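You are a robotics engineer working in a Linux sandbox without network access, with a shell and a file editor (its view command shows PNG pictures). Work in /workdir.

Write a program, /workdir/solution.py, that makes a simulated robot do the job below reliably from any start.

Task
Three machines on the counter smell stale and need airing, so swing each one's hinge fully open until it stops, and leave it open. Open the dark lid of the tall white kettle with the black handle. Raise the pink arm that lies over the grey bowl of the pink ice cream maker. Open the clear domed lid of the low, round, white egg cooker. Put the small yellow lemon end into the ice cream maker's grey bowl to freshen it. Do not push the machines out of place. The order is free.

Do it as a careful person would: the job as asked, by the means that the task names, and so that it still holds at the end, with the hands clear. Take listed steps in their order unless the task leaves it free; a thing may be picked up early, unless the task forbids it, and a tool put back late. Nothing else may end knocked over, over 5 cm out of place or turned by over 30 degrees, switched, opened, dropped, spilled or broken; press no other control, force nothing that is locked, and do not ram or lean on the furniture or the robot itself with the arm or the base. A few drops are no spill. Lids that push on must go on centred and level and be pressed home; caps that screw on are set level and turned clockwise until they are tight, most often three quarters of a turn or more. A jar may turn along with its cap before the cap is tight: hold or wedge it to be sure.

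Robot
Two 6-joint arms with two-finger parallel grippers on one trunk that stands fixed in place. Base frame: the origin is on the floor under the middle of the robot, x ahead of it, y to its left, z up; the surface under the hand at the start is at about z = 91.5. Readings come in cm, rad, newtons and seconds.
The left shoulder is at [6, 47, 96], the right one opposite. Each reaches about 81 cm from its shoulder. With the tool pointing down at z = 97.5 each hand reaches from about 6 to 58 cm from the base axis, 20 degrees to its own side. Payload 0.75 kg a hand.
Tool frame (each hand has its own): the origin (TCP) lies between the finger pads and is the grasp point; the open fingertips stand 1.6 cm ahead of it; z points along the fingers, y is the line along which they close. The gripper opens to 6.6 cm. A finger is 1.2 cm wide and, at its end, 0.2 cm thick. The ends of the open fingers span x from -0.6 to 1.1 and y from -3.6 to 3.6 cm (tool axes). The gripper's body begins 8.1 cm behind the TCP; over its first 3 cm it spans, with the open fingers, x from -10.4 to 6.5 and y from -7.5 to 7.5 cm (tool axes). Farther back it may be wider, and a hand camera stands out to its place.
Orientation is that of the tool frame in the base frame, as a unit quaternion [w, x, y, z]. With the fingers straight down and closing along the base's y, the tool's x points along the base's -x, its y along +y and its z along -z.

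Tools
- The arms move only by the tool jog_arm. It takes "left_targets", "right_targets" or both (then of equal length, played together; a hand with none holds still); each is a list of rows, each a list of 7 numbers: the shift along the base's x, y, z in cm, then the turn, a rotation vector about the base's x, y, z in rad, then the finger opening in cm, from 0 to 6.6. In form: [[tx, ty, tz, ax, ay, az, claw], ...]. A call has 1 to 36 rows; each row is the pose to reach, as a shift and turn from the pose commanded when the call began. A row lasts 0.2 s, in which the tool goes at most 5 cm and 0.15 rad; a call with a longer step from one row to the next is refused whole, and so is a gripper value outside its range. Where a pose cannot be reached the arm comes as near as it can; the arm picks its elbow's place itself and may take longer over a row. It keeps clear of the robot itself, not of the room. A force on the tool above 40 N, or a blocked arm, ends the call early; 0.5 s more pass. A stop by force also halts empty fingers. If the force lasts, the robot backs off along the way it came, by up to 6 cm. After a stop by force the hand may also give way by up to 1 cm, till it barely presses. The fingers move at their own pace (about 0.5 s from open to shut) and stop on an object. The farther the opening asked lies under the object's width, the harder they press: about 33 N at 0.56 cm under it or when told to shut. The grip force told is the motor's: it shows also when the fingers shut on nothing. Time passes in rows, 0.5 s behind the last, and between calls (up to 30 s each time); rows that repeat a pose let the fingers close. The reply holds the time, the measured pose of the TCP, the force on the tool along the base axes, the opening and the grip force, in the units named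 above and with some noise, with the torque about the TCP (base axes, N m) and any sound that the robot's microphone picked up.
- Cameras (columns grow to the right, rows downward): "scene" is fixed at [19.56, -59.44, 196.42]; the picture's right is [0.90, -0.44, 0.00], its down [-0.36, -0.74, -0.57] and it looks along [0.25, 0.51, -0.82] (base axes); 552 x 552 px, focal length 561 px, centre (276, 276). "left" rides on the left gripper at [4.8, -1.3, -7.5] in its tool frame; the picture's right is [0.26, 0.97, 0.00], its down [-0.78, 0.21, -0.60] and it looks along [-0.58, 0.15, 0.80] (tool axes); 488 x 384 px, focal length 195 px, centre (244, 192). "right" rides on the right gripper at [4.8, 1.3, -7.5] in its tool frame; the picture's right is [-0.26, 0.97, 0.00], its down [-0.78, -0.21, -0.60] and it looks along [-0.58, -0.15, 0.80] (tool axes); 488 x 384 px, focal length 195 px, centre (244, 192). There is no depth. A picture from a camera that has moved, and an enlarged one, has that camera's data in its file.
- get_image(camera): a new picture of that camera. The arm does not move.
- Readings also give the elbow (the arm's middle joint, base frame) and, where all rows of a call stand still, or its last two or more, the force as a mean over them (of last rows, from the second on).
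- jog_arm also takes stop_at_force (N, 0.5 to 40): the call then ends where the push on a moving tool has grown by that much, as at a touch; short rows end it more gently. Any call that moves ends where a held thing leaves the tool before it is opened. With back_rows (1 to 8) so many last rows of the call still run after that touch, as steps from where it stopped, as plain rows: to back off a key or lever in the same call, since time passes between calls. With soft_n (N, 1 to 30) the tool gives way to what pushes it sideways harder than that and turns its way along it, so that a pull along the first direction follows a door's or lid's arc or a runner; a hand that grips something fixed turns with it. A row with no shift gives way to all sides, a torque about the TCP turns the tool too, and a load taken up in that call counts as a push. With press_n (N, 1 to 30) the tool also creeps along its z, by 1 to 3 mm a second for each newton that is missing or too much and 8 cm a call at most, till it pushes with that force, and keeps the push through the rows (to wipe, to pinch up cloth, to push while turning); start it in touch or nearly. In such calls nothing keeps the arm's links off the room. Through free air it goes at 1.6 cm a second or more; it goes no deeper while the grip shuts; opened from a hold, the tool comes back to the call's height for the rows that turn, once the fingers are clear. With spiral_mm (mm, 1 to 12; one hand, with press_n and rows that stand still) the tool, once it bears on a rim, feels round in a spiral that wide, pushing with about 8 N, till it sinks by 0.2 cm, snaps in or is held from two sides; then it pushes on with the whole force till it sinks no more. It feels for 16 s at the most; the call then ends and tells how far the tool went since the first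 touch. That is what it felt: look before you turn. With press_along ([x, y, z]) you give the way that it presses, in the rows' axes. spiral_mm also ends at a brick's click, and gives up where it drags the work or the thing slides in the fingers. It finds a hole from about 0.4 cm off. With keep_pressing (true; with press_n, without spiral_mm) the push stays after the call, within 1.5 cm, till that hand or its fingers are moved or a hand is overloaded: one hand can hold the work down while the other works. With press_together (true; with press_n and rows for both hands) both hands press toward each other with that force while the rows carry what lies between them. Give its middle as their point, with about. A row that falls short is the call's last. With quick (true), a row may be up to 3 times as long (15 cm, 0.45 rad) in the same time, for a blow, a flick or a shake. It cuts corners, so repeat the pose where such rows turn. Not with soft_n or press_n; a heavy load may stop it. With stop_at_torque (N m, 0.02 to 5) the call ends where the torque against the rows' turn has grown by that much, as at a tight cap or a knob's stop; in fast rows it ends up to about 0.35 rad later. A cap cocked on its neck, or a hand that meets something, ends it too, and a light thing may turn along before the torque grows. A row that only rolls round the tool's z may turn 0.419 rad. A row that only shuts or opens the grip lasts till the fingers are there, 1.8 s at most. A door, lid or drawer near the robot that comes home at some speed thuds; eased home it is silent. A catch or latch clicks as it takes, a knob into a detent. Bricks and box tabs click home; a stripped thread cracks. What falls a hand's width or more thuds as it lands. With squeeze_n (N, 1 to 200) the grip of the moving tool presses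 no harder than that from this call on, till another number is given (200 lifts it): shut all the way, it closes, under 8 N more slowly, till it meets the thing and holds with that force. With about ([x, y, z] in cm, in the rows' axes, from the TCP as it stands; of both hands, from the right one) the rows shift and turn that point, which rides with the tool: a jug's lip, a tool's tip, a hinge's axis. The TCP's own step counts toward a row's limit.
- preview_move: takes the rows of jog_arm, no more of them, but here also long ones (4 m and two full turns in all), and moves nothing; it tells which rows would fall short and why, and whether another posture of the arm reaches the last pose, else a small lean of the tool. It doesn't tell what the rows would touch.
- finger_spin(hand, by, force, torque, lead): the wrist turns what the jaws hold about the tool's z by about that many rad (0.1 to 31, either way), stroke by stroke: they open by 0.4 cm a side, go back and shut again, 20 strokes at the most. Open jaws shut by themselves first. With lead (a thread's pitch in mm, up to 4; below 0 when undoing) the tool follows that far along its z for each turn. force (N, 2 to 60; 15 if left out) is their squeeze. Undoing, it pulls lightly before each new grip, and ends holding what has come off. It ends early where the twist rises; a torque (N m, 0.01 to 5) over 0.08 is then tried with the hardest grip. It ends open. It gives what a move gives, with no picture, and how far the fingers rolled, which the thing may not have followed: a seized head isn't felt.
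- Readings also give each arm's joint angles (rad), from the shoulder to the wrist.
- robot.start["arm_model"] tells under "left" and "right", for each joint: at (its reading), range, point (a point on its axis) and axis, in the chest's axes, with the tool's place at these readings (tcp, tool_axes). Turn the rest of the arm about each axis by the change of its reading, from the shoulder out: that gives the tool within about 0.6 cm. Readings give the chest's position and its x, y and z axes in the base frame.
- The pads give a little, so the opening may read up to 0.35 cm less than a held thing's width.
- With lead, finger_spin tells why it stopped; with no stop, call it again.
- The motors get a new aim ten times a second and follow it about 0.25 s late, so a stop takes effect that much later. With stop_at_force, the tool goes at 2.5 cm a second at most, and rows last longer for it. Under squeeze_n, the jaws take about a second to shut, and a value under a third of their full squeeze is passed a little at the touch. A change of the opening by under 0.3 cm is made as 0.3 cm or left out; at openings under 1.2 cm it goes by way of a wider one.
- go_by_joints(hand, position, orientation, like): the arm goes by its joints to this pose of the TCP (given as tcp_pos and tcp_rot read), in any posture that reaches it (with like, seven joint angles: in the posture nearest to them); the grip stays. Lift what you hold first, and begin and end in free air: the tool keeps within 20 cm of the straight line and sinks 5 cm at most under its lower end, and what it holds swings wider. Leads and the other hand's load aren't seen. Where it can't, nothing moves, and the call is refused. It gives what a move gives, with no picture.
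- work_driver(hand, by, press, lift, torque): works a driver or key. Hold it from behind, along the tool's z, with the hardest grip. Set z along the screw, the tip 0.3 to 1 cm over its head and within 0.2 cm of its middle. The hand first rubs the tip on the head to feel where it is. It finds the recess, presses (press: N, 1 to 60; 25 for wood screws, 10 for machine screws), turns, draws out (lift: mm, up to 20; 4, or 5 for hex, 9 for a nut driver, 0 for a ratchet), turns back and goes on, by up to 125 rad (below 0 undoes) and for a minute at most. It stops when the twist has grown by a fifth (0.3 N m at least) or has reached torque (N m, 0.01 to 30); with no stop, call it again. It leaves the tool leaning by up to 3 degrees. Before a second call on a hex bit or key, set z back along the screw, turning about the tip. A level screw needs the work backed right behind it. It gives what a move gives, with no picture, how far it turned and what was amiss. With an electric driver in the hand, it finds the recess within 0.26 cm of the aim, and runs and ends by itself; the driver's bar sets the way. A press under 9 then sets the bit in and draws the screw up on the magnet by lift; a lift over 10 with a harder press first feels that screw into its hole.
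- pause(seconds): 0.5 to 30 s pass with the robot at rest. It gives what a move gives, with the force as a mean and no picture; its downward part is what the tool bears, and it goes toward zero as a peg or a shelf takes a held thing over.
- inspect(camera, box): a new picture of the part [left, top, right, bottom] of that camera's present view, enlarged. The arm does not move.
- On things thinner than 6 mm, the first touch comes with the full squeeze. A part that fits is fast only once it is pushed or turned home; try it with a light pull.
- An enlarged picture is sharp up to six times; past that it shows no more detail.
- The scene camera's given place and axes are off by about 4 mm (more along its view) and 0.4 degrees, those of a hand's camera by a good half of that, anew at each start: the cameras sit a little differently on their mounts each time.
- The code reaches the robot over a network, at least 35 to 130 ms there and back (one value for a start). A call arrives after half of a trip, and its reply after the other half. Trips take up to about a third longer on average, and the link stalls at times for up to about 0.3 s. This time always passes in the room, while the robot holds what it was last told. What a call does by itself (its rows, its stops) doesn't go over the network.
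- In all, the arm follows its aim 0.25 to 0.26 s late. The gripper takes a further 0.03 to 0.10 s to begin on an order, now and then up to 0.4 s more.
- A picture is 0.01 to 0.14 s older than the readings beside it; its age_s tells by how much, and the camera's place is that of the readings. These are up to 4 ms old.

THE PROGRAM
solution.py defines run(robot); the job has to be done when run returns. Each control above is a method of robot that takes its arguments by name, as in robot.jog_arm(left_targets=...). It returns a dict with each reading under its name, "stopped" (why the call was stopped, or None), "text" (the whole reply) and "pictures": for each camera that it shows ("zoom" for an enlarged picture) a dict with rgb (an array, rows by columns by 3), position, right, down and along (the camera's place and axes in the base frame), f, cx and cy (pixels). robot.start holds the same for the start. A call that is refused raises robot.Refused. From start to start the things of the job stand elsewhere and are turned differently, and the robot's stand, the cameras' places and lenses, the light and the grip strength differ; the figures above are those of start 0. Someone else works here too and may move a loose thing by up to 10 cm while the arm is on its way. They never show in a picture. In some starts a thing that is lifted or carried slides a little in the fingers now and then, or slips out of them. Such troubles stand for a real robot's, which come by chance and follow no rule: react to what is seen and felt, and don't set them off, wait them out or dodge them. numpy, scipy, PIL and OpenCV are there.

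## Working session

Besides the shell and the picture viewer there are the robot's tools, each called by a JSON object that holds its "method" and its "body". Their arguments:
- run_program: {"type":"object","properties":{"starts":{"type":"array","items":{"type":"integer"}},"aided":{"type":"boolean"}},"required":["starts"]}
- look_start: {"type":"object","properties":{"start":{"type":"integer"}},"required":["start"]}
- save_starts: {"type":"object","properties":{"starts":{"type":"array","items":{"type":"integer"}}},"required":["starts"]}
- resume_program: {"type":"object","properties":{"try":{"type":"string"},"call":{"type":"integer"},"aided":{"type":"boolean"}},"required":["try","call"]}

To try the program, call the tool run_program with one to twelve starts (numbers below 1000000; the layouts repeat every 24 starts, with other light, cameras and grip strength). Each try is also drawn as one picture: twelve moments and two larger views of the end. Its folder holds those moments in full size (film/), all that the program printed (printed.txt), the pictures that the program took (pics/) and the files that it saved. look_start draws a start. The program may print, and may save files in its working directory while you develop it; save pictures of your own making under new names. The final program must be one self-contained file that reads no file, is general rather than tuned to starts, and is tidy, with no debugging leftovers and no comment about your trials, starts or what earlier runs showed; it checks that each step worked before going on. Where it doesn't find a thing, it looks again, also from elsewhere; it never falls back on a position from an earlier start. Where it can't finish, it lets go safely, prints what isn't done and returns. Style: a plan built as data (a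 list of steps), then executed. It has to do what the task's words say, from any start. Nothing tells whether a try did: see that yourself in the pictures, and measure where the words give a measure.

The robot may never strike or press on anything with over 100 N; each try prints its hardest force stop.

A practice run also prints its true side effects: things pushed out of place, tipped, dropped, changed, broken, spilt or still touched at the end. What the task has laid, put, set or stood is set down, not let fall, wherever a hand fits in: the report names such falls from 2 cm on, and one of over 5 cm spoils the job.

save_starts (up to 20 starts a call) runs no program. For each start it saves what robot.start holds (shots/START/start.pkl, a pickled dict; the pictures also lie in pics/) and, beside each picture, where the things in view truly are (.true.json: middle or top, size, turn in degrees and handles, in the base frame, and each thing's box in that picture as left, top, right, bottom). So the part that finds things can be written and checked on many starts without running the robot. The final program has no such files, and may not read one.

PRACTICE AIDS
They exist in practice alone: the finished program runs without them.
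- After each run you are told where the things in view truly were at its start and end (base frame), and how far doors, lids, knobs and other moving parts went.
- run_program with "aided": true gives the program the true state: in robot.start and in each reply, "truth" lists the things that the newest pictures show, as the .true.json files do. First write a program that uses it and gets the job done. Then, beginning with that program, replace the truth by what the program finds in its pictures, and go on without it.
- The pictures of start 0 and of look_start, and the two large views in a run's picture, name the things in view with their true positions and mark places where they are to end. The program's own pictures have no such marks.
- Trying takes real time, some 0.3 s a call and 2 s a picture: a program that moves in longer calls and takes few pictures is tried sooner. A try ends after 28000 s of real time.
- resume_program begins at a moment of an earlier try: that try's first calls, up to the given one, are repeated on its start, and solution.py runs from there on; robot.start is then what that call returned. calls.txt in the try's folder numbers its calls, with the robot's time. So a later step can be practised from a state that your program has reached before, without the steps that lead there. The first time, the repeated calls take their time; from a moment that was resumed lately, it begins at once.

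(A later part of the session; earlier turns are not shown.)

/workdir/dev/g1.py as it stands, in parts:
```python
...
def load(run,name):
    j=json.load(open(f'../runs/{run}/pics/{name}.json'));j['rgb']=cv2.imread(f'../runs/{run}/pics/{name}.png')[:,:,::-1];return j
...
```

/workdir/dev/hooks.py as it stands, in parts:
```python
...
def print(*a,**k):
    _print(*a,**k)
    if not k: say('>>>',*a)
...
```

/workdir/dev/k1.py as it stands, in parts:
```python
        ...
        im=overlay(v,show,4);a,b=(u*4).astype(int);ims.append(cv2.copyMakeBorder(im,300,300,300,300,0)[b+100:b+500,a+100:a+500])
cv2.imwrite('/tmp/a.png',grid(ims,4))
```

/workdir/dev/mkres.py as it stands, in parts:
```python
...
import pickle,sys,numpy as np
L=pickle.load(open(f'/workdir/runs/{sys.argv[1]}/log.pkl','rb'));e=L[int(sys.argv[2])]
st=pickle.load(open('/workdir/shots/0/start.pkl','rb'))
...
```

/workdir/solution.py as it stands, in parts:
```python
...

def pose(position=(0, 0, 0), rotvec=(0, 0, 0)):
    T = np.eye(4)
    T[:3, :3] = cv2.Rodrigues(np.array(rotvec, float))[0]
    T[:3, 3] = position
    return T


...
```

{"method": "run_program", "body": {"starts": [40,41,42,43,44,45], "aided": false}}

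```text
start 40: the program ran to its end; ended at 296 s after 134 calls; force stops 0; side effects: none; picture: runs/022_start40/film.png
truly, at the start (base frame, cm): kettle lid middle [42.3, 12.2, 111.4], turned to -0.0 degrees (shut 0.0, open 82.0); ice cream maker arm middle [57.5, -38.0, 112.1], turned to -0.0 degrees (shut 0.0, open 95.0); egg cooker lid middle [41.9, -11.0, 104.7], turned to -0.0 degrees (shut 0.0, open 100.0); lemon end middle [37.9, -38.0, 92.6], turned -127.0 degrees; freezer bowl middle [52.1, -38.0, 103.0], turned -90.0 degrees; brown egg middle [32.0, -52.1, 94.1], turned 57.0 degrees; brown egg middle [38.4, -52.1, 94.1], turned 57.0 degrees; brown egg middle [32.0, -57.3, 94.1], turned 57.0 degrees; carrot end middle [36.0, 37.5, 93.5], turned 90.0 degrees; ice cream maker switch middle [43.6, -43.2, 94.9], turned to -0.0 degrees (shut 0.0, open 18.0); brown egg middle [38.4, -57.3, 94.1], turned 57.0 degrees; egg tray middle [35.5, -57.0, 92.6], turned 90.0 degrees; scrap dish middle [36.0, 35.5, 93.3], turned 90.0 degrees; brown egg middle [32.0, -62.5, 94.1], turned 57.0 degrees; brown egg middle [38.4, -62.5, 94.1], turned 57.0 degrees; ice cream dasher middle [54.0, -38.0, 103.5], turned to 0.0 degrees (shut 0.0, open 360.0)
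truly, at the end (base frame, cm): kettle lid middle [42.3, 7.1, 117.1], turned to 81.9 degrees (shut 0.0, open 82.0); ice cream maker arm middle [66.3, -38.0, 118.9], turned to 95.0 degrees (shut 0.0, open 95.0); egg cooker lid middle [57.6, -11.0, 107.1], turned to 100.0 degrees (shut 0.0, open 100.0); freezer bowl middle [52.1, -38.0, 103.0], turned -90.0 degrees; brown egg middle [32.0, -52.1, 94.1], turned 57.0 degrees; brown egg middle [32.0, -57.3, 94.1], turned 57.0 degrees; carrot end middle [36.0, 37.5, 93.5], turned 90.0 degrees; brown egg middle [38.4, -52.1, 94.1], turned 57.0 degrees; brown egg middle [32.0, -62.5, 94.1], turned 57.0 degrees; scrap dish middle [36.0, 35.5, 93.3], turned 90.0 degrees; egg tray middle [35.5, -57.0, 92.6], turned 90.0 degrees; brown egg middle [38.4, -57.3, 94.1], turned 57.0 degrees; ice cream maker switch middle [43.6, -43.2, 94.9], turned to -0.0 degrees (shut 0.0, open 18.0); brown egg middle [38.4, -62.5, 94.1], turned 57.0 degrees; dishwasher tablet middle [50.5, 36.2, 92.9], turned 110.0 degrees; tablet dish middle [50.5, 36.2, 92.7], turned 90.0 degrees
truly, parts that move: kettle lid turns from 0 (shut) to 82 (open) degrees: -0 at the start, -0 to 82 on the way, 81.9 at the end; ice cream maker arm turns from 0 (shut) to 95 (open) degrees: -0 at the start, -0 to 95 on the way, 95 at the end; egg cooker lid turns from 0 (shut) to 100 (open) degrees: -0 at the start, -0 to 100 on the way, 100 at the end; ice cream maker switch turns from 0 (shut) to 18 (open) degrees: -0 at the start, -0 to -0 on the way, -0 at the end; ice cream dasher turns from 0 (shut) to 360 (open) degrees: 0 at the start, 0 to 0 on the way, -0 at the end; popcorn popper hood turns from 0 (shut) to 95 (open) degrees: -0 at the start, -0 to -0 on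 the way, -0 at the end; popcorn popper switch turns from 0 (shut) to 18 (open) degrees: -0 at the start, -0 to -0 on the way, -0 at the end; kettle switch turns from 0 (shut) to 14 (open) degrees: -0 at the start, -0 to -0 on the way, 0 at the end
Trying to put the lemon end into the ice cream maker's bowl: the right arm was stopped: stopped in row 5 (right hand): the held thing left the tool; the commanded pose is now the measured one
Trying to put the lemon end into the ice cream maker's bowl: the right arm was stopped: stopped in row 9 (right hand): the held thing left the tool; the commanded pose is now the measured one
Done: find the machines
Done: open the kettle's lid
Done: open the egg cooker's lid
Done: raise the ice cream maker's arm
Done: put the lemon end into the ice cream maker's bowl
Done: draw the hands back

start 41: the program ran to its end; ended at 276 s after 110 calls; force stops 0; side effects: none; picture: runs/022_start41/film.png
truly, at the start (base frame, cm): kettle lid middle [42.3, 12.2, 111.4], turned to -0.0 degrees (shut 0.0, open 82.0); ice cream maker arm middle [57.5, -38.0, 112.1], turned to -0.0 degrees (shut 0.0, open 95.0); egg cooker lid middle [41.9, -11.0, 104.7], turned to -0.0 degrees (shut 0.0, open 100.0); lemon end middle [38.1, -24.6, 92.6], turned -74.0 degrees; freezer bowl middle [52.1, -38.0, 103.0], turned -90.0 degrees; brown egg middle [32.0, -52.1, 94.1], turned 57.0 degrees; brown egg middle [38.4, -52.1, 94.1], turned 57.0 degrees; brown egg middle [32.0, -57.3, 94.1], turned 57.0 degrees; carrot end middle [36.0, 37.5, 93.5], turned 90.0 degrees; ice cream maker switch middle [43.6, -43.2, 94.9], turned to -0.0 degrees (shut 0.0, open 18.0); brown egg middle [38.4, -57.3, 94.1], turned 57.0 degrees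; scrap dish middle [36.0, 35.5, 93.3], turned 90.0 degrees; egg tray middle [35.5, -57.0, 92.6], turned 90.0 degrees; brown egg middle [32.0, -62.5, 94.1], turned 57.0 degrees; ice cream dasher middle [54.0, -38.0, 103.5], turned to 0.0 degrees (shut 0.0, open 360.0); brown egg middle [38.4, -62.5, 94.1], turned 57.0 degrees
truly, at the end (base frame, cm): kettle lid middle [42.3, 7.1, 117.1], turned to 81.9 degrees (shut 0.0, open 82.0); ice cream maker arm middle [66.3, -38.0, 118.9], turned to 95.0 degrees (shut 0.0, open 95.0); egg cooker lid middle [57.6, -10.9, 107.1], turned to 100.0 degrees (shut 0.0, open 100.0); lemon end middle [56.4, -39.1, 100.0], turned 12.0 degrees; freezer bowl middle [52.1, -38.0, 103.0], turned -90.0 degrees; brown egg middle [32.0, -52.1, 94.1], turned 57.0 degrees; brown egg middle [32.0, -57.3, 94.1], turned 57.0 degrees; carrot end middle [36.0, 37.5, 93.5], turned 90.0 degrees; brown egg middle [38.4, -52.1, 94.1], turned 57.0 degrees; brown egg middle [32.0, -62.5, 94.1], turned 57.0 degrees; scrap dish middle [36.0, 35.5, 93.3], turned 90.0 degrees; egg tray middle [35.5, -57.0, 92.6], turned 90.0 degrees; brown egg middle [38.4, -57.3, 94.1], turned 57.0 degrees; ice cream maker switch middle [43.6, -43.2, 94.9], turned to -0.0 degrees (shut 0.0, open 18.0); brown egg middle [38.4, -62.5, 94.1], turned 57.0 degrees; dishwasher tablet middle [50.5, 36.2, 92.9], turned 110.0 degrees
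truly, parts that move: kettle lid turns from 0 (shut) to 82 (open) degrees: -0 at the start, -0 to 82 on the way, 81.9 at the end; ice cream maker arm turns from 0 (shut) to 95 (open) degrees: -0 at the start, -0 to 95 on the way, 95 at the end; egg cooker lid turns from 0 (shut) to 100 (open) degrees: -0 at the start, -0 to 100 on the way, 100 at the end; ice cream maker switch turns from 0 (shut) to 18 (open) degrees: -0 at the start, -0 to -0 on the way, -0 at the end; ice cream dasher turns from 0 (shut) to 360 (open) degrees: 0 at the start, 0 to 0 on the way, 0 at the end; popcorn popper hood turns from 0 (shut) to 95 (open) degrees: -0 at the start, -0 to -0 on the way, -0 at the end; popcorn popper switch turns from 0 (shut) to 18 (open) degrees: -0 at the start, -0 to -0 on the way, -0 at the end; kettle switch turns from 0 (shut) to 14 (open) degrees: -0 at the start, -0 to -0 on the way, 0 at the end
Done: find the machines
Done: open the kettle's lid
Done: open the egg cooker's lid
Done: raise the ice cream maker's arm
Done: put the lemon end into the ice cream maker's bowl
Done: draw the hands back

start 42: the program ran to its end; ended at 272 s after 115 calls; force stops 0; side effects: none; picture: runs/022_start42/film.png
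truly, at the start (base frame, cm): kettle lid middle [42.3, 12.2, 111.4], turned to -0.0 degrees (shut 0.0, open 82.0); ice cream maker arm middle [57.5, -38.0, 112.1], turned to -0.0 degrees (shut 0.0, open 95.0); egg cooker lid middle [41.9, -11.0, 104.7], turned to -0.0 degrees (shut 0.0, open 100.0); lemon end middle [38.6, -33.8, 92.6], turned 49.0 degrees; freezer bowl middle [52.1, -38.0, 103.0], turned -90.0 degrees; brown egg middle [32.0, -52.1, 94.1], turned 57.0 degrees; brown egg middle [38.4, -52.1, 94.1], turned 57.0 degrees; brown egg middle [32.0, -57.3, 94.1], turned 57.0 degrees; carrot end middle [36.0, 37.5, 93.5], turned 90.0 degrees; ice cream maker switch middle [43.6, -43.2, 94.9], turned to -0.0 degrees (shut 0.0, open 18.0); brown egg middle [38.4, -57.3, 94.1], turned 57.0 degrees; egg tray middle [35.5, -57.0, 92.6], turned 90.0 degrees; scrap dish middle [36.0, 35.5, 93.3], turned 90.0 degrees; brown egg middle [32.0, -62.5, 94.1], turned 57.0 degrees; brown egg middle [38.4, -62.5, 94.1], turned 57.0 degrees; ice cream dasher middle [54.0, -38.0, 103.5], turned to 0.0 degrees (shut 0.0, open 360.0)
truly, at the end (base frame, cm): kettle lid middle [42.3, 7.1, 117.1], turned to 81.9 degrees (shut 0.0, open 82.0); ice cream maker arm middle [66.3, -38.0, 118.9], turned to 95.0 degrees (shut 0.0, open 95.0); egg cooker lid middle [57.6, -11.0, 107.1], turned to 100.0 degrees (shut 0.0, open 100.0); freezer bowl middle [52.1, -38.0, 103.0], turned -90.0 degrees; brown egg middle [32.0, -52.1, 94.1], turned 57.0 degrees; brown egg middle [32.0, -57.3, 94.1], turned 57.0 degrees; brown egg middle [38.4, -52.1, 94.1], turned 57.0 degrees; brown egg middle [32.0, -62.5, 94.1], turned 57.0 degrees; egg tray middle [35.5, -57.0, 92.6], turned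 90.0 degrees; brown egg middle [38.4, -57.3, 94.1], turned 57.0 degrees; ice cream maker switch middle [43.6, -43.2, 94.9], turned to -0.0 degrees (shut 0.0, open 18.0); brown egg middle [38.4, -62.5, 94.1], turned 57.0 degrees; dishwasher tablet middle [50.5, 36.2, 92.9], turned 110.0 degrees; tablet dish middle [50.5, 36.2, 92.7], turned 90.0 degrees; ice cream dasher middle [58.0, -38.0, 123.2], turned to -0.0 degrees (shut 0.0, open 360.0); ice cream maker middle [55.0, -38.0, 101.0], turned -90.0 degrees
truly, parts that move: kettle lid turns from 0 (shut) to 82 (open) degrees: -0 at the start, -0 to 82 on the way, 81.9 at the end; ice cream maker arm turns from 0 (shut) to 95 (open) degrees: -0 at the start, -0 to 95 on the way, 95 at the end; egg cooker lid turns from 0 (shut) to 100 (open) degrees: -0 at the start, -0 to 100 on the way, 100 at the end; ice cream maker switch turns from 0 (shut) to 18 (open) degrees: -0 at the start, -0 to -0 on the way, -0 at the end; ice cream dasher turns from 0 (shut) to 360 (open) degrees: 0 at the start, 0 to 0 on the way, -0 at the end; popcorn popper hood turns from 0 (shut) to 95 (open) degrees: -0 at the start, -0 to -0 on the way, -0 at the end; popcorn popper switch turns from 0 (shut) to 18 (open) degrees: -0 at the start, -0 to -0 on the way, -0 at the end; kettle switch turns from 0 (shut) to 14 (open) degrees: -0 at the start, -0 to -0 on the way, 0 at the end
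Done: find the machines
Done: open the kettle's lid
Done: open the egg cooker's lid
Done: raise the ice cream maker's arm
Done: put the lemon end into the ice cream maker's bowl
Done: draw the hands back

start 43: the program ran to its end; ended at 254 s after 104 calls; force stops 0; side effects: none; picture: runs/022_start43/film.png
truly, at the start (base frame, cm): kettle lid middle [42.3, 12.2, 111.4], turned to -0.0 degrees (shut 0.0, open 82.0); ice cream maker arm middle [57.5, -38.0, 112.1], turned to -0.0 degrees (shut 0.0, open 95.0); egg cooker lid middle [41.9, -11.0, 104.7], turned to -0.0 degrees (shut 0.0, open 100.0); lemon end middle [34.2, -38.3, 92.6], turned -157.0 degrees; freezer bowl middle [52.1, -38.0, 103.0], turned -90.0 degrees; brown egg middle [32.0, -52.1, 94.1], turned 57.0 degrees; brown egg middle [38.4, -52.1, 94.1], turned 57.0 degrees; brown egg middle [32.0, -57.3, 94.1], turned 57.0 degrees; ice cream maker switch middle [43.6, -43.2, 94.9], turned to -0.0 degrees (shut 0.0, open 18.0); carrot end middle [36.0, 37.5, 93.5], turned 90.0 degrees; brown egg middle [38.4, -57.3, 94.1], turned 57.0 degrees; egg tray middle [35.5, -57.0, 92.6], turned 90.0 degrees; scrap dish middle [36.0, 35.5, 93.3], turned 90.0 degrees; brown egg middle [32.0, -62.5, 94.1], turned 57.0 degrees; ice cream dasher middle [54.0, -38.0, 103.5], turned to 0.0 degrees (shut 0.0, open 360.0); brown egg middle [38.4, -62.5, 94.1], turned 57.0 degrees
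truly, at the end (base frame, cm): kettle lid middle [42.4, 6.9, 117.1], turned to 81.8 degrees (shut 0.0, open 82.0); ice cream maker arm middle [66.3, -38.0, 118.9], turned to 95.0 degrees (shut 0.0, open 95.0); egg cooker lid middle [57.7, -11.1, 107.1], turned to 100.0 degrees (shut 0.0, open 100.0); freezer bowl middle [52.1, -38.0, 103.0], turned -90.0 degrees; brown egg middle [32.0, -52.1, 94.1], turned 57.0 degrees; brown egg middle [32.0, -57.3, 94.1], turned 57.0 degrees; brown egg middle [38.4, -52.1, 94.1], turned 57.0 degrees; brown egg middle [32.0, -62.5, 94.1], turned 57.0 degrees; egg tray middle [35.5, -57.0, 92.6], turned 90.0 degrees; brown egg middle [38.4, -57.3, 94.1], turned 57.0 degrees; ice cream maker switch middle [43.6, -43.2, 94.9], turned to -0.0 degrees (shut 0.0, open 18.0); brown egg middle [38.4, -62.5, 94.1], turned 57.0 degrees; dishwasher tablet middle [50.5, 36.2, 92.9], turned 110.0 degrees; tablet dish middle [50.5, 36.2, 92.7], turned 90.0 degrees; ice cream dasher middle [58.0, -38.0, 123.2], turned to 0.0 degrees (shut 0.0, open 360.0); ice cream maker middle [55.0, -38.0, 101.0], turned -90.0 degrees
truly, parts that move: kettle lid turns from 0 (shut) to 82 (open) degrees: -0 at the start, -0 to 82 on the way, 81.8 at the end; ice cream maker arm turns from 0 (shut) to 95 (open) degrees: -0 at the start, -0 to 95 on the way, 95 at the end; egg cooker lid turns from 0 (shut) to 100 (open) degrees: -0 at the start, -0 to 100 on the way, 100 at the end; ice cream maker switch turns from 0 (shut) to 18 (open) degrees: -0 at the start, -0 to -0 on the way, -0 at the end; ice cream dasher turns from 0 (shut) to 360 (open) degrees: 0 at the start, 0 to 0 on the way, 0 at the end; popcorn popper hood turns from 0 (shut) to 95 (open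) degrees: -0 at the start, -0 to -0 on the way, -0 at the end; popcorn popper switch turns from 0 (shut) to 18 (open) degrees: -0 at the start, -0 to -0 on the way, -0 at the end; kettle switch turns from 0 (shut) to 14 (open) degrees: -0 at the start, -0 to -0 on the way, 0 at the end
Done: find the machines
Done: open the kettle's lid
Done: open the egg cooker's lid
Done: raise the ice cream maker's arm
Done: put the lemon end into the ice cream maker's bowl
Done: draw the hands back

start 44: the program ran to its end; ended at 264 s after 108 calls; force stops 0; side effects: none; picture: runs/022_start44/film.png
truly, at the start (base frame, cm): kettle lid middle [42.3, 12.2, 111.4], turned to -0.0 degrees (shut 0.0, open 82.0); ice cream maker arm middle [57.5, -38.0, 112.1], turned to -0.0 degrees (shut 0.0, open 95.0); egg cooker lid middle [41.9, -11.0, 104.7], turned to -0.0 degrees (shut 0.0, open 100.0); lemon end middle [39.5, -23.5, 92.6], turned -150.0 degrees; freezer bowl middle [52.1, -38.0, 103.0], turned -90.0 degrees; brown egg middle [32.0, -52.1, 94.1], turned 57.0 degrees; brown egg middle [38.4, -52.1, 94.1], turned 57.0 degrees; brown egg middle [32.0, -57.3, 94.1], turned 57.0 degrees; carrot end middle [36.0, 37.5, 93.5], turned 90.0 degrees; brown egg middle [38.4, -57.3, 94.1], turned 57.0 degrees; ice cream maker switch middle [43.6, -43.2, 94.9], turned to -0.0 degrees (shut 0.0, open 18.0); egg tray middle [35.5, -57.0, 92.6], turned 90.0 degrees; brown egg middle [32.0, -62.5, 94.1], turned 57.0 degrees; scrap dish middle [36.0, 35.5, 93.3], turned 90.0 degrees; brown egg middle [38.4, -62.5, 94.1], turned 57.0 degrees; ice cream dasher middle [54.0, -38.0, 103.5], turned to 0.0 degrees (shut 0.0, open 360.0)
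truly, at the end (base frame, cm): kettle lid middle [42.3, 7.1, 117.1], turned to 81.9 degrees (shut 0.0, open 82.0); ice cream maker arm middle [66.3, -38.0, 118.9], turned to 95.0 degrees (shut 0.0, open 95.0); egg cooker lid middle [57.7, -11.1, 107.1], turned to 100.0 degrees (shut 0.0, open 100.0); lemon end middle [56.3, -38.7, 100.0], turned -51.0 degrees; freezer bowl middle [52.1, -38.0, 103.0], turned -90.0 degrees; brown egg middle [32.0, -52.1, 94.1], turned 57.0 degrees; brown egg middle [32.0, -57.3, 94.1], turned 57.0 degrees; carrot end middle [36.0, 37.5, 93.5], turned 90.0 degrees; brown egg middle [38.4, -52.1, 94.1], turned 57.0 degrees; scrap dish middle [36.0, 35.5, 93.3], turned 90.0 degrees; brown egg middle [32.0, -62.5, 94.1], turned 57.0 degrees; egg tray middle [35.5, -57.0, 92.6], turned 90.0 degrees; brown egg middle [38.4, -57.3, 94.1], turned 57.0 degrees; ice cream maker switch middle [43.6, -43.2, 94.9], turned to -0.0 degrees (shut 0.0, open 18.0); brown egg middle [38.4, -62.5, 94.1], turned 57.0 degrees; dishwasher tablet middle [50.5, 36.2, 92.9], turned 110.0 degrees
truly, parts that move: kettle lid turns from 0 (shut) to 82 (open) degrees: -0 at the start, -0 to 82 on the way, 81.9 at the end; ice cream maker arm turns from 0 (shut) to 95 (open) degrees: -0 at the start, -0 to 95 on the way, 95 at the end; egg cooker lid turns from 0 (shut) to 100 (open) degrees: -0 at the start, -0 to 100 on the way, 100 at the end; ice cream maker switch turns from 0 (shut) to 18 (open) degrees: -0 at the start, -0 to -0 on the way, -0 at the end; ice cream dasher turns from 0 (shut) to 360 (open) degrees: 0 at the start, 0 to 0 on the way, 0 at the end; popcorn popper hood turns from 0 (shut) to 95 (open) degrees: -0 at the start, -0 to -0 on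 the way, -0 at the end; popcorn popper switch turns from 0 (shut) to 18 (open) degrees: -0 at the start, -0 to -0 on the way, -0 at the end; kettle switch turns from 0 (shut) to 14 (open) degrees: -0 at the start, -0 to -0 on the way, 0 at the end
Done: find the machines
Done: open the kettle's lid
Done: open the egg cooker's lid
Done: raise the ice cream maker's arm
Done: put the lemon end into the ice cream maker's bowl
Done: draw the hands back

start 45: the program ran to its end; ended at 268 s after 109 calls; force stops 0; side effects: none; picture: runs/022_start45/film.png
truly, at the start (base frame, cm): kettle lid middle [42.3, 12.2, 111.4], turned to -0.0 degrees (shut 0.0, open 82.0); ice cream maker arm middle [57.5, -38.0, 112.1], turned to -0.0 degrees (shut 0.0, open 95.0); egg cooker lid middle [41.9, -11.0, 104.7], turned to -0.0 degrees (shut 0.0, open 100.0); lemon end middle [34.5, -35.9, 92.6], turned 169.0 degrees; freezer bowl middle [52.1, -38.0, 103.0], turned -90.0 degrees; brown egg middle [32.0, -52.1, 94.1], turned 57.0 degrees; brown egg middle [38.4, -52.1, 94.1], turned 57.0 degrees; brown egg middle [32.0, -57.3, 94.1], turned 57.0 degrees; carrot end middle [36.0, 37.5, 93.5], turned 90.0 degrees; ice cream maker switch middle [43.6, -43.2, 94.9], turned to -0.0 degrees (shut 0.0, open 18.0); brown egg middle [38.4, -57.3, 94.1], turned 57.0 degrees; egg tray middle [35.5, -57.0, 92.6], turned 90.0 degrees; scrap dish middle [36.0, 35.5, 93.3], turned 90.0 degrees; brown egg middle [32.0, -62.5, 94.1], turned 57.0 degrees; brown egg middle [38.4, -62.5, 94.1], turned 57.0 degrees; ice cream dasher middle [54.0, -38.0, 103.5], turned to 0.0 degrees (shut 0.0, open 360.0)
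truly, at the end (base frame, cm): kettle lid middle [42.3, 7.1, 117.1], turned to 81.9 degrees (shut 0.0, open 82.0); ice cream maker arm middle [66.3, -38.0, 118.9], turned to 95.0 degrees (shut 0.0, open 95.0); egg cooker lid middle [57.7, -11.0, 107.1], turned to 100.0 degrees (shut 0.0, open 100.0); lemon end middle [56.1, -38.6, 100.0], turned -63.0 degrees; freezer bowl middle [52.1, -38.0, 103.0], turned -90.0 degrees; brown egg middle [32.0, -52.1, 94.1], turned 57.0 degrees; brown egg middle [32.0, -57.3, 94.1], turned 57.0 degrees; carrot end middle [36.0, 37.5, 93.5], turned 90.0 degrees; brown egg middle [38.4, -52.1, 94.1], turned 57.0 degrees; scrap dish middle [36.0, 35.5, 93.3], turned 90.0 degrees; brown egg middle [32.0, -62.5, 94.1], turned 57.0 degrees; egg tray middle [35.5, -57.0, 92.6], turned 90.0 degrees; brown egg middle [38.4, -57.3, 94.1], turned 57.0 degrees; ice cream maker switch middle [43.6, -43.2, 94.9], turned to -0.0 degrees (shut 0.0, open 18.0); brown egg middle [38.4, -62.5, 94.1], turned 57.0 degrees; dishwasher tablet middle [50.5, 36.2, 92.9], turned 110.0 degrees
truly, parts that move: kettle lid turns from 0 (shut) to 82 (open) degrees: -0 at the start, -0 to 82 on the way, 81.9 at the end; ice cream maker arm turns from 0 (shut) to 95 (open) degrees: -0 at the start, -0 to 95 on the way, 95 at the end; egg cooker lid turns from 0 (shut) to 100 (open) degrees: -0 at the start, -0 to 100 on the way, 100 at the end; ice cream maker switch turns from 0 (shut) to 18 (open) degrees: -0 at the start, -0 to -0 on the way, -0 at the end; ice cream dasher turns from 0 (shut) to 360 (open) degrees: 0 at the start, 0 to 0 on the way, 0 at the end; popcorn popper hood turns from 0 (shut) to 95 (open) degrees: -0 at the start, -0 to -0 on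 the way, -0 at the end; popcorn popper switch turns from 0 (shut) to 18 (open) degrees: -0 at the start, -0 to -0 on the way, -0 at the end; kettle switch turns from 0 (shut) to 14 (open) degrees: -0 at the start, -0 to -0 on the way, 0 at the end
Done: find the machines
Done: open the kettle's lid
Done: open the egg cooker's lid
Done: raise the ice cream maker's arm
Done: put the lemon end into the ice cream maker's bowl
Done: draw the hands back
```

```bash
cd /workdir; cmp solution.py dev/final_v1.py && echo same; ls runs/022_start40/pics | tr '\n' ' '; cat > dev/bowl.py <<'E'
# bowl.py RUNGLOB : last picture of each try that looks into the bowl
import sys,glob,json,cv2,numpy as np
ims=[]
for r in sorted(glob.glob('/workdir/runs/'+sys.argv[1])):
    best=None
    for f in sorted(glob.glob(r+'/pics/*right.json')):
        j=json.load(open(f));j=j.get('camera',j);p=np.array(j['position'])
        if p[0]>43 and 115<p[2]<126 and p[1]<-25 and j['along'][2]<-.85: best=f
    im=cv2.imread(best[:-4]+'png');im=(255*(im/255.)**.6).astype(np.uint8)
    cv2.putText(im,r.split('/')[-1]+' '+best.split('/')[-1][:3],(5,20),0,.6,(0,255,255),2);ims.append(im)
while len(ims)%3: ims.append(ims[0]*0)
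cv2.imwrite('/tmp/a.png',np.vstack([np.hstack(ims[i:i+3]) for i in range(0,len(ims),3)]))
E
python3 dev/bowl.py '022*'
```

```text
same
000_left.json 000_left.png 000_right.json 000_right.png 000_scene.json 000_scene.png 001_scene.json 001_scene.png 004_left.json 004_left.png 007_left.json 007_left.png 019_left.json 019_left.png 023_right.json 023_right.png 026_right.json 026_right.png 040_right.json 040_right.png 043_right.json 043_right.png 057_right.json 057_right.png 060_right.json 060_right.png 063_right.json 063_right.png 072_right.json 072_right.png 075_right.json 075_right.png 090_right.json 090_right.png 094_right.json 094_right.png 096_right.json 096_right.png 099_right.json 099_right.png 103_right.json 103_right.png 119_right.json 119_right.png 121_right.json 121_right.png 125_right.json 125_right.png 127_right.json 127_right.png 152_right.json 152_right.png 156_right.json 156_right.png 158_right.json 158_right.png 161_left.json 161_left.png 
```

View /tmp/a.png

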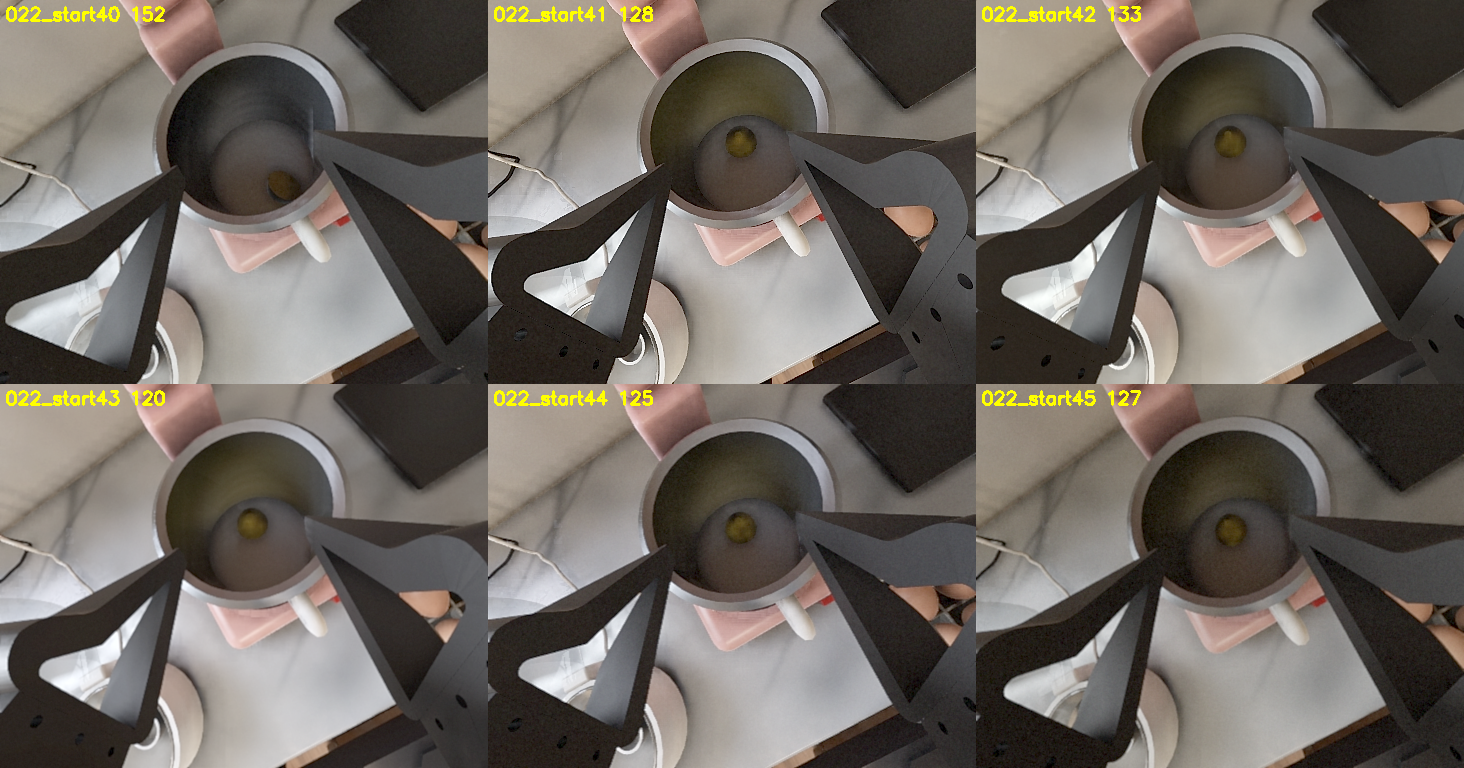

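```bash
cd /workdir/runs/022_start40; cat printed.txt; sed -n '76,125p' calls.txt | tr '\n' ';'; echo; python3 - <<'E'
import json,cv2,numpy as np
ims=[]
for n in ('094','099','103','119','121','125','127','152'):
    j=json.load(open(f'pics/{n}_right.json'));j=j.get('camera',j);print(n,np.round(j['position'],1),np.round(j['along'],2))
    im=cv2.imread(f'pics/{n}_right.png');im=(255*(im/255.)**.6).astype(np.uint8);cv2.putText(im,n,(5,20),0,.6,(0,255,255),2);ims.append(cv2.resize(im,None,fx=.8,fy=.8))
cv2.imwrite('/tmp/a.png',np.vstack([np.hstack(ims[:4]),np.hstack(ims[4:])]))
E
```

```text
Trying to put the lemon end into the ice cream maker's bowl: the right arm was stopped: stopped in row 5 (right hand): the held thing left the tool; the commanded pose is now the measured one
Trying to put the lemon end into the ice cream maker's bowl: the right arm was stopped: stopped in row 9 (right hand): the held thing left the tool; the commanded pose is now the measured one
Done: find the machines
Done: open the kettle's lid
Done: open the egg cooker's lid
Done: raise the ice cream maker's arm
Done: put the lemon end into the ice cream maker's bowl
Done: draw the hands back
76 193.2 s jog_arm;77 194.1 s jog_arm;78 194.2 s get_image;79 196.6 s jog_arm;80 197.5 s jog_arm;81 197.6 s get_image;82 198.9 s jog_arm;83 200.6 s jog_arm;84 202.0 s jog_arm;85 204.8 s jog_arm;86 206.2 s jog_arm;87 207.6 s jog_arm;88 210.1 s jog_arm;89 213.1 s jog_arm;90 215.6 s jog_arm;91 217.0 s jog_arm;92 218.4 s jog_arm;93 220.0 s jog_arm;94 221.9 s jog_arm;95 222.0 s get_image;96 224.3 s jog_arm;97 224.5 s get_image;98 226.9 s jog_arm;99 227.9 s jog_arm;100 228.8 s jog_arm;101 228.9 s get_image;102 231.4 s jog_arm;103 231.4 s get_image;104 232.8 s jog_arm;105 234.6 s jog_arm;106 235.5 s jog_arm;107 236.5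 s jog_arm;108 237.4 s jog_arm;109 238.8 s jog_arm;110 241.8 s jog_arm;111 243.2 s jog_arm;112 244.7 s jog_arm;113 246.3 s jog_arm;114 248.9 s jog_arm;115 250.2 s jog_arm;116 251.6 s jog_arm;117 254.8 s jog_arm;118 257.7 s jog_arm;119 260.1 s jog_arm;120 262.9 s jog_arm;121 264.3 s jog_arm;122 265.6 s jog_arm;123 267.0 s jog_arm;124 269.0 s jog_arm;125 269.1 s get_image;
094 [ 46.8 -36.  121.8] [ 0.22  0.07 -0.97]
099 [ 34.4 -34.4 110.4] [ 0.06  0.2  -0.98]
103 [ 35.8 -36.8 105.2] [ 0.07  0.19 -0.98]
119 [ 46.6 -36.3 122.1] [ 0.25  0.08 -0.97]
121 [ 40.5 -34.1 123. ] [ 0.14  0.12 -0.98]
125 [ 35.9 -33.3 110.3] [-0.08  0.18 -0.98]
127 [ 38.5 -34.1 105.2] [-0.08  0.18 -0.98]
152 [ 46.5 -36.4 122.2] [ 0.25  0.07 -0.97]
```

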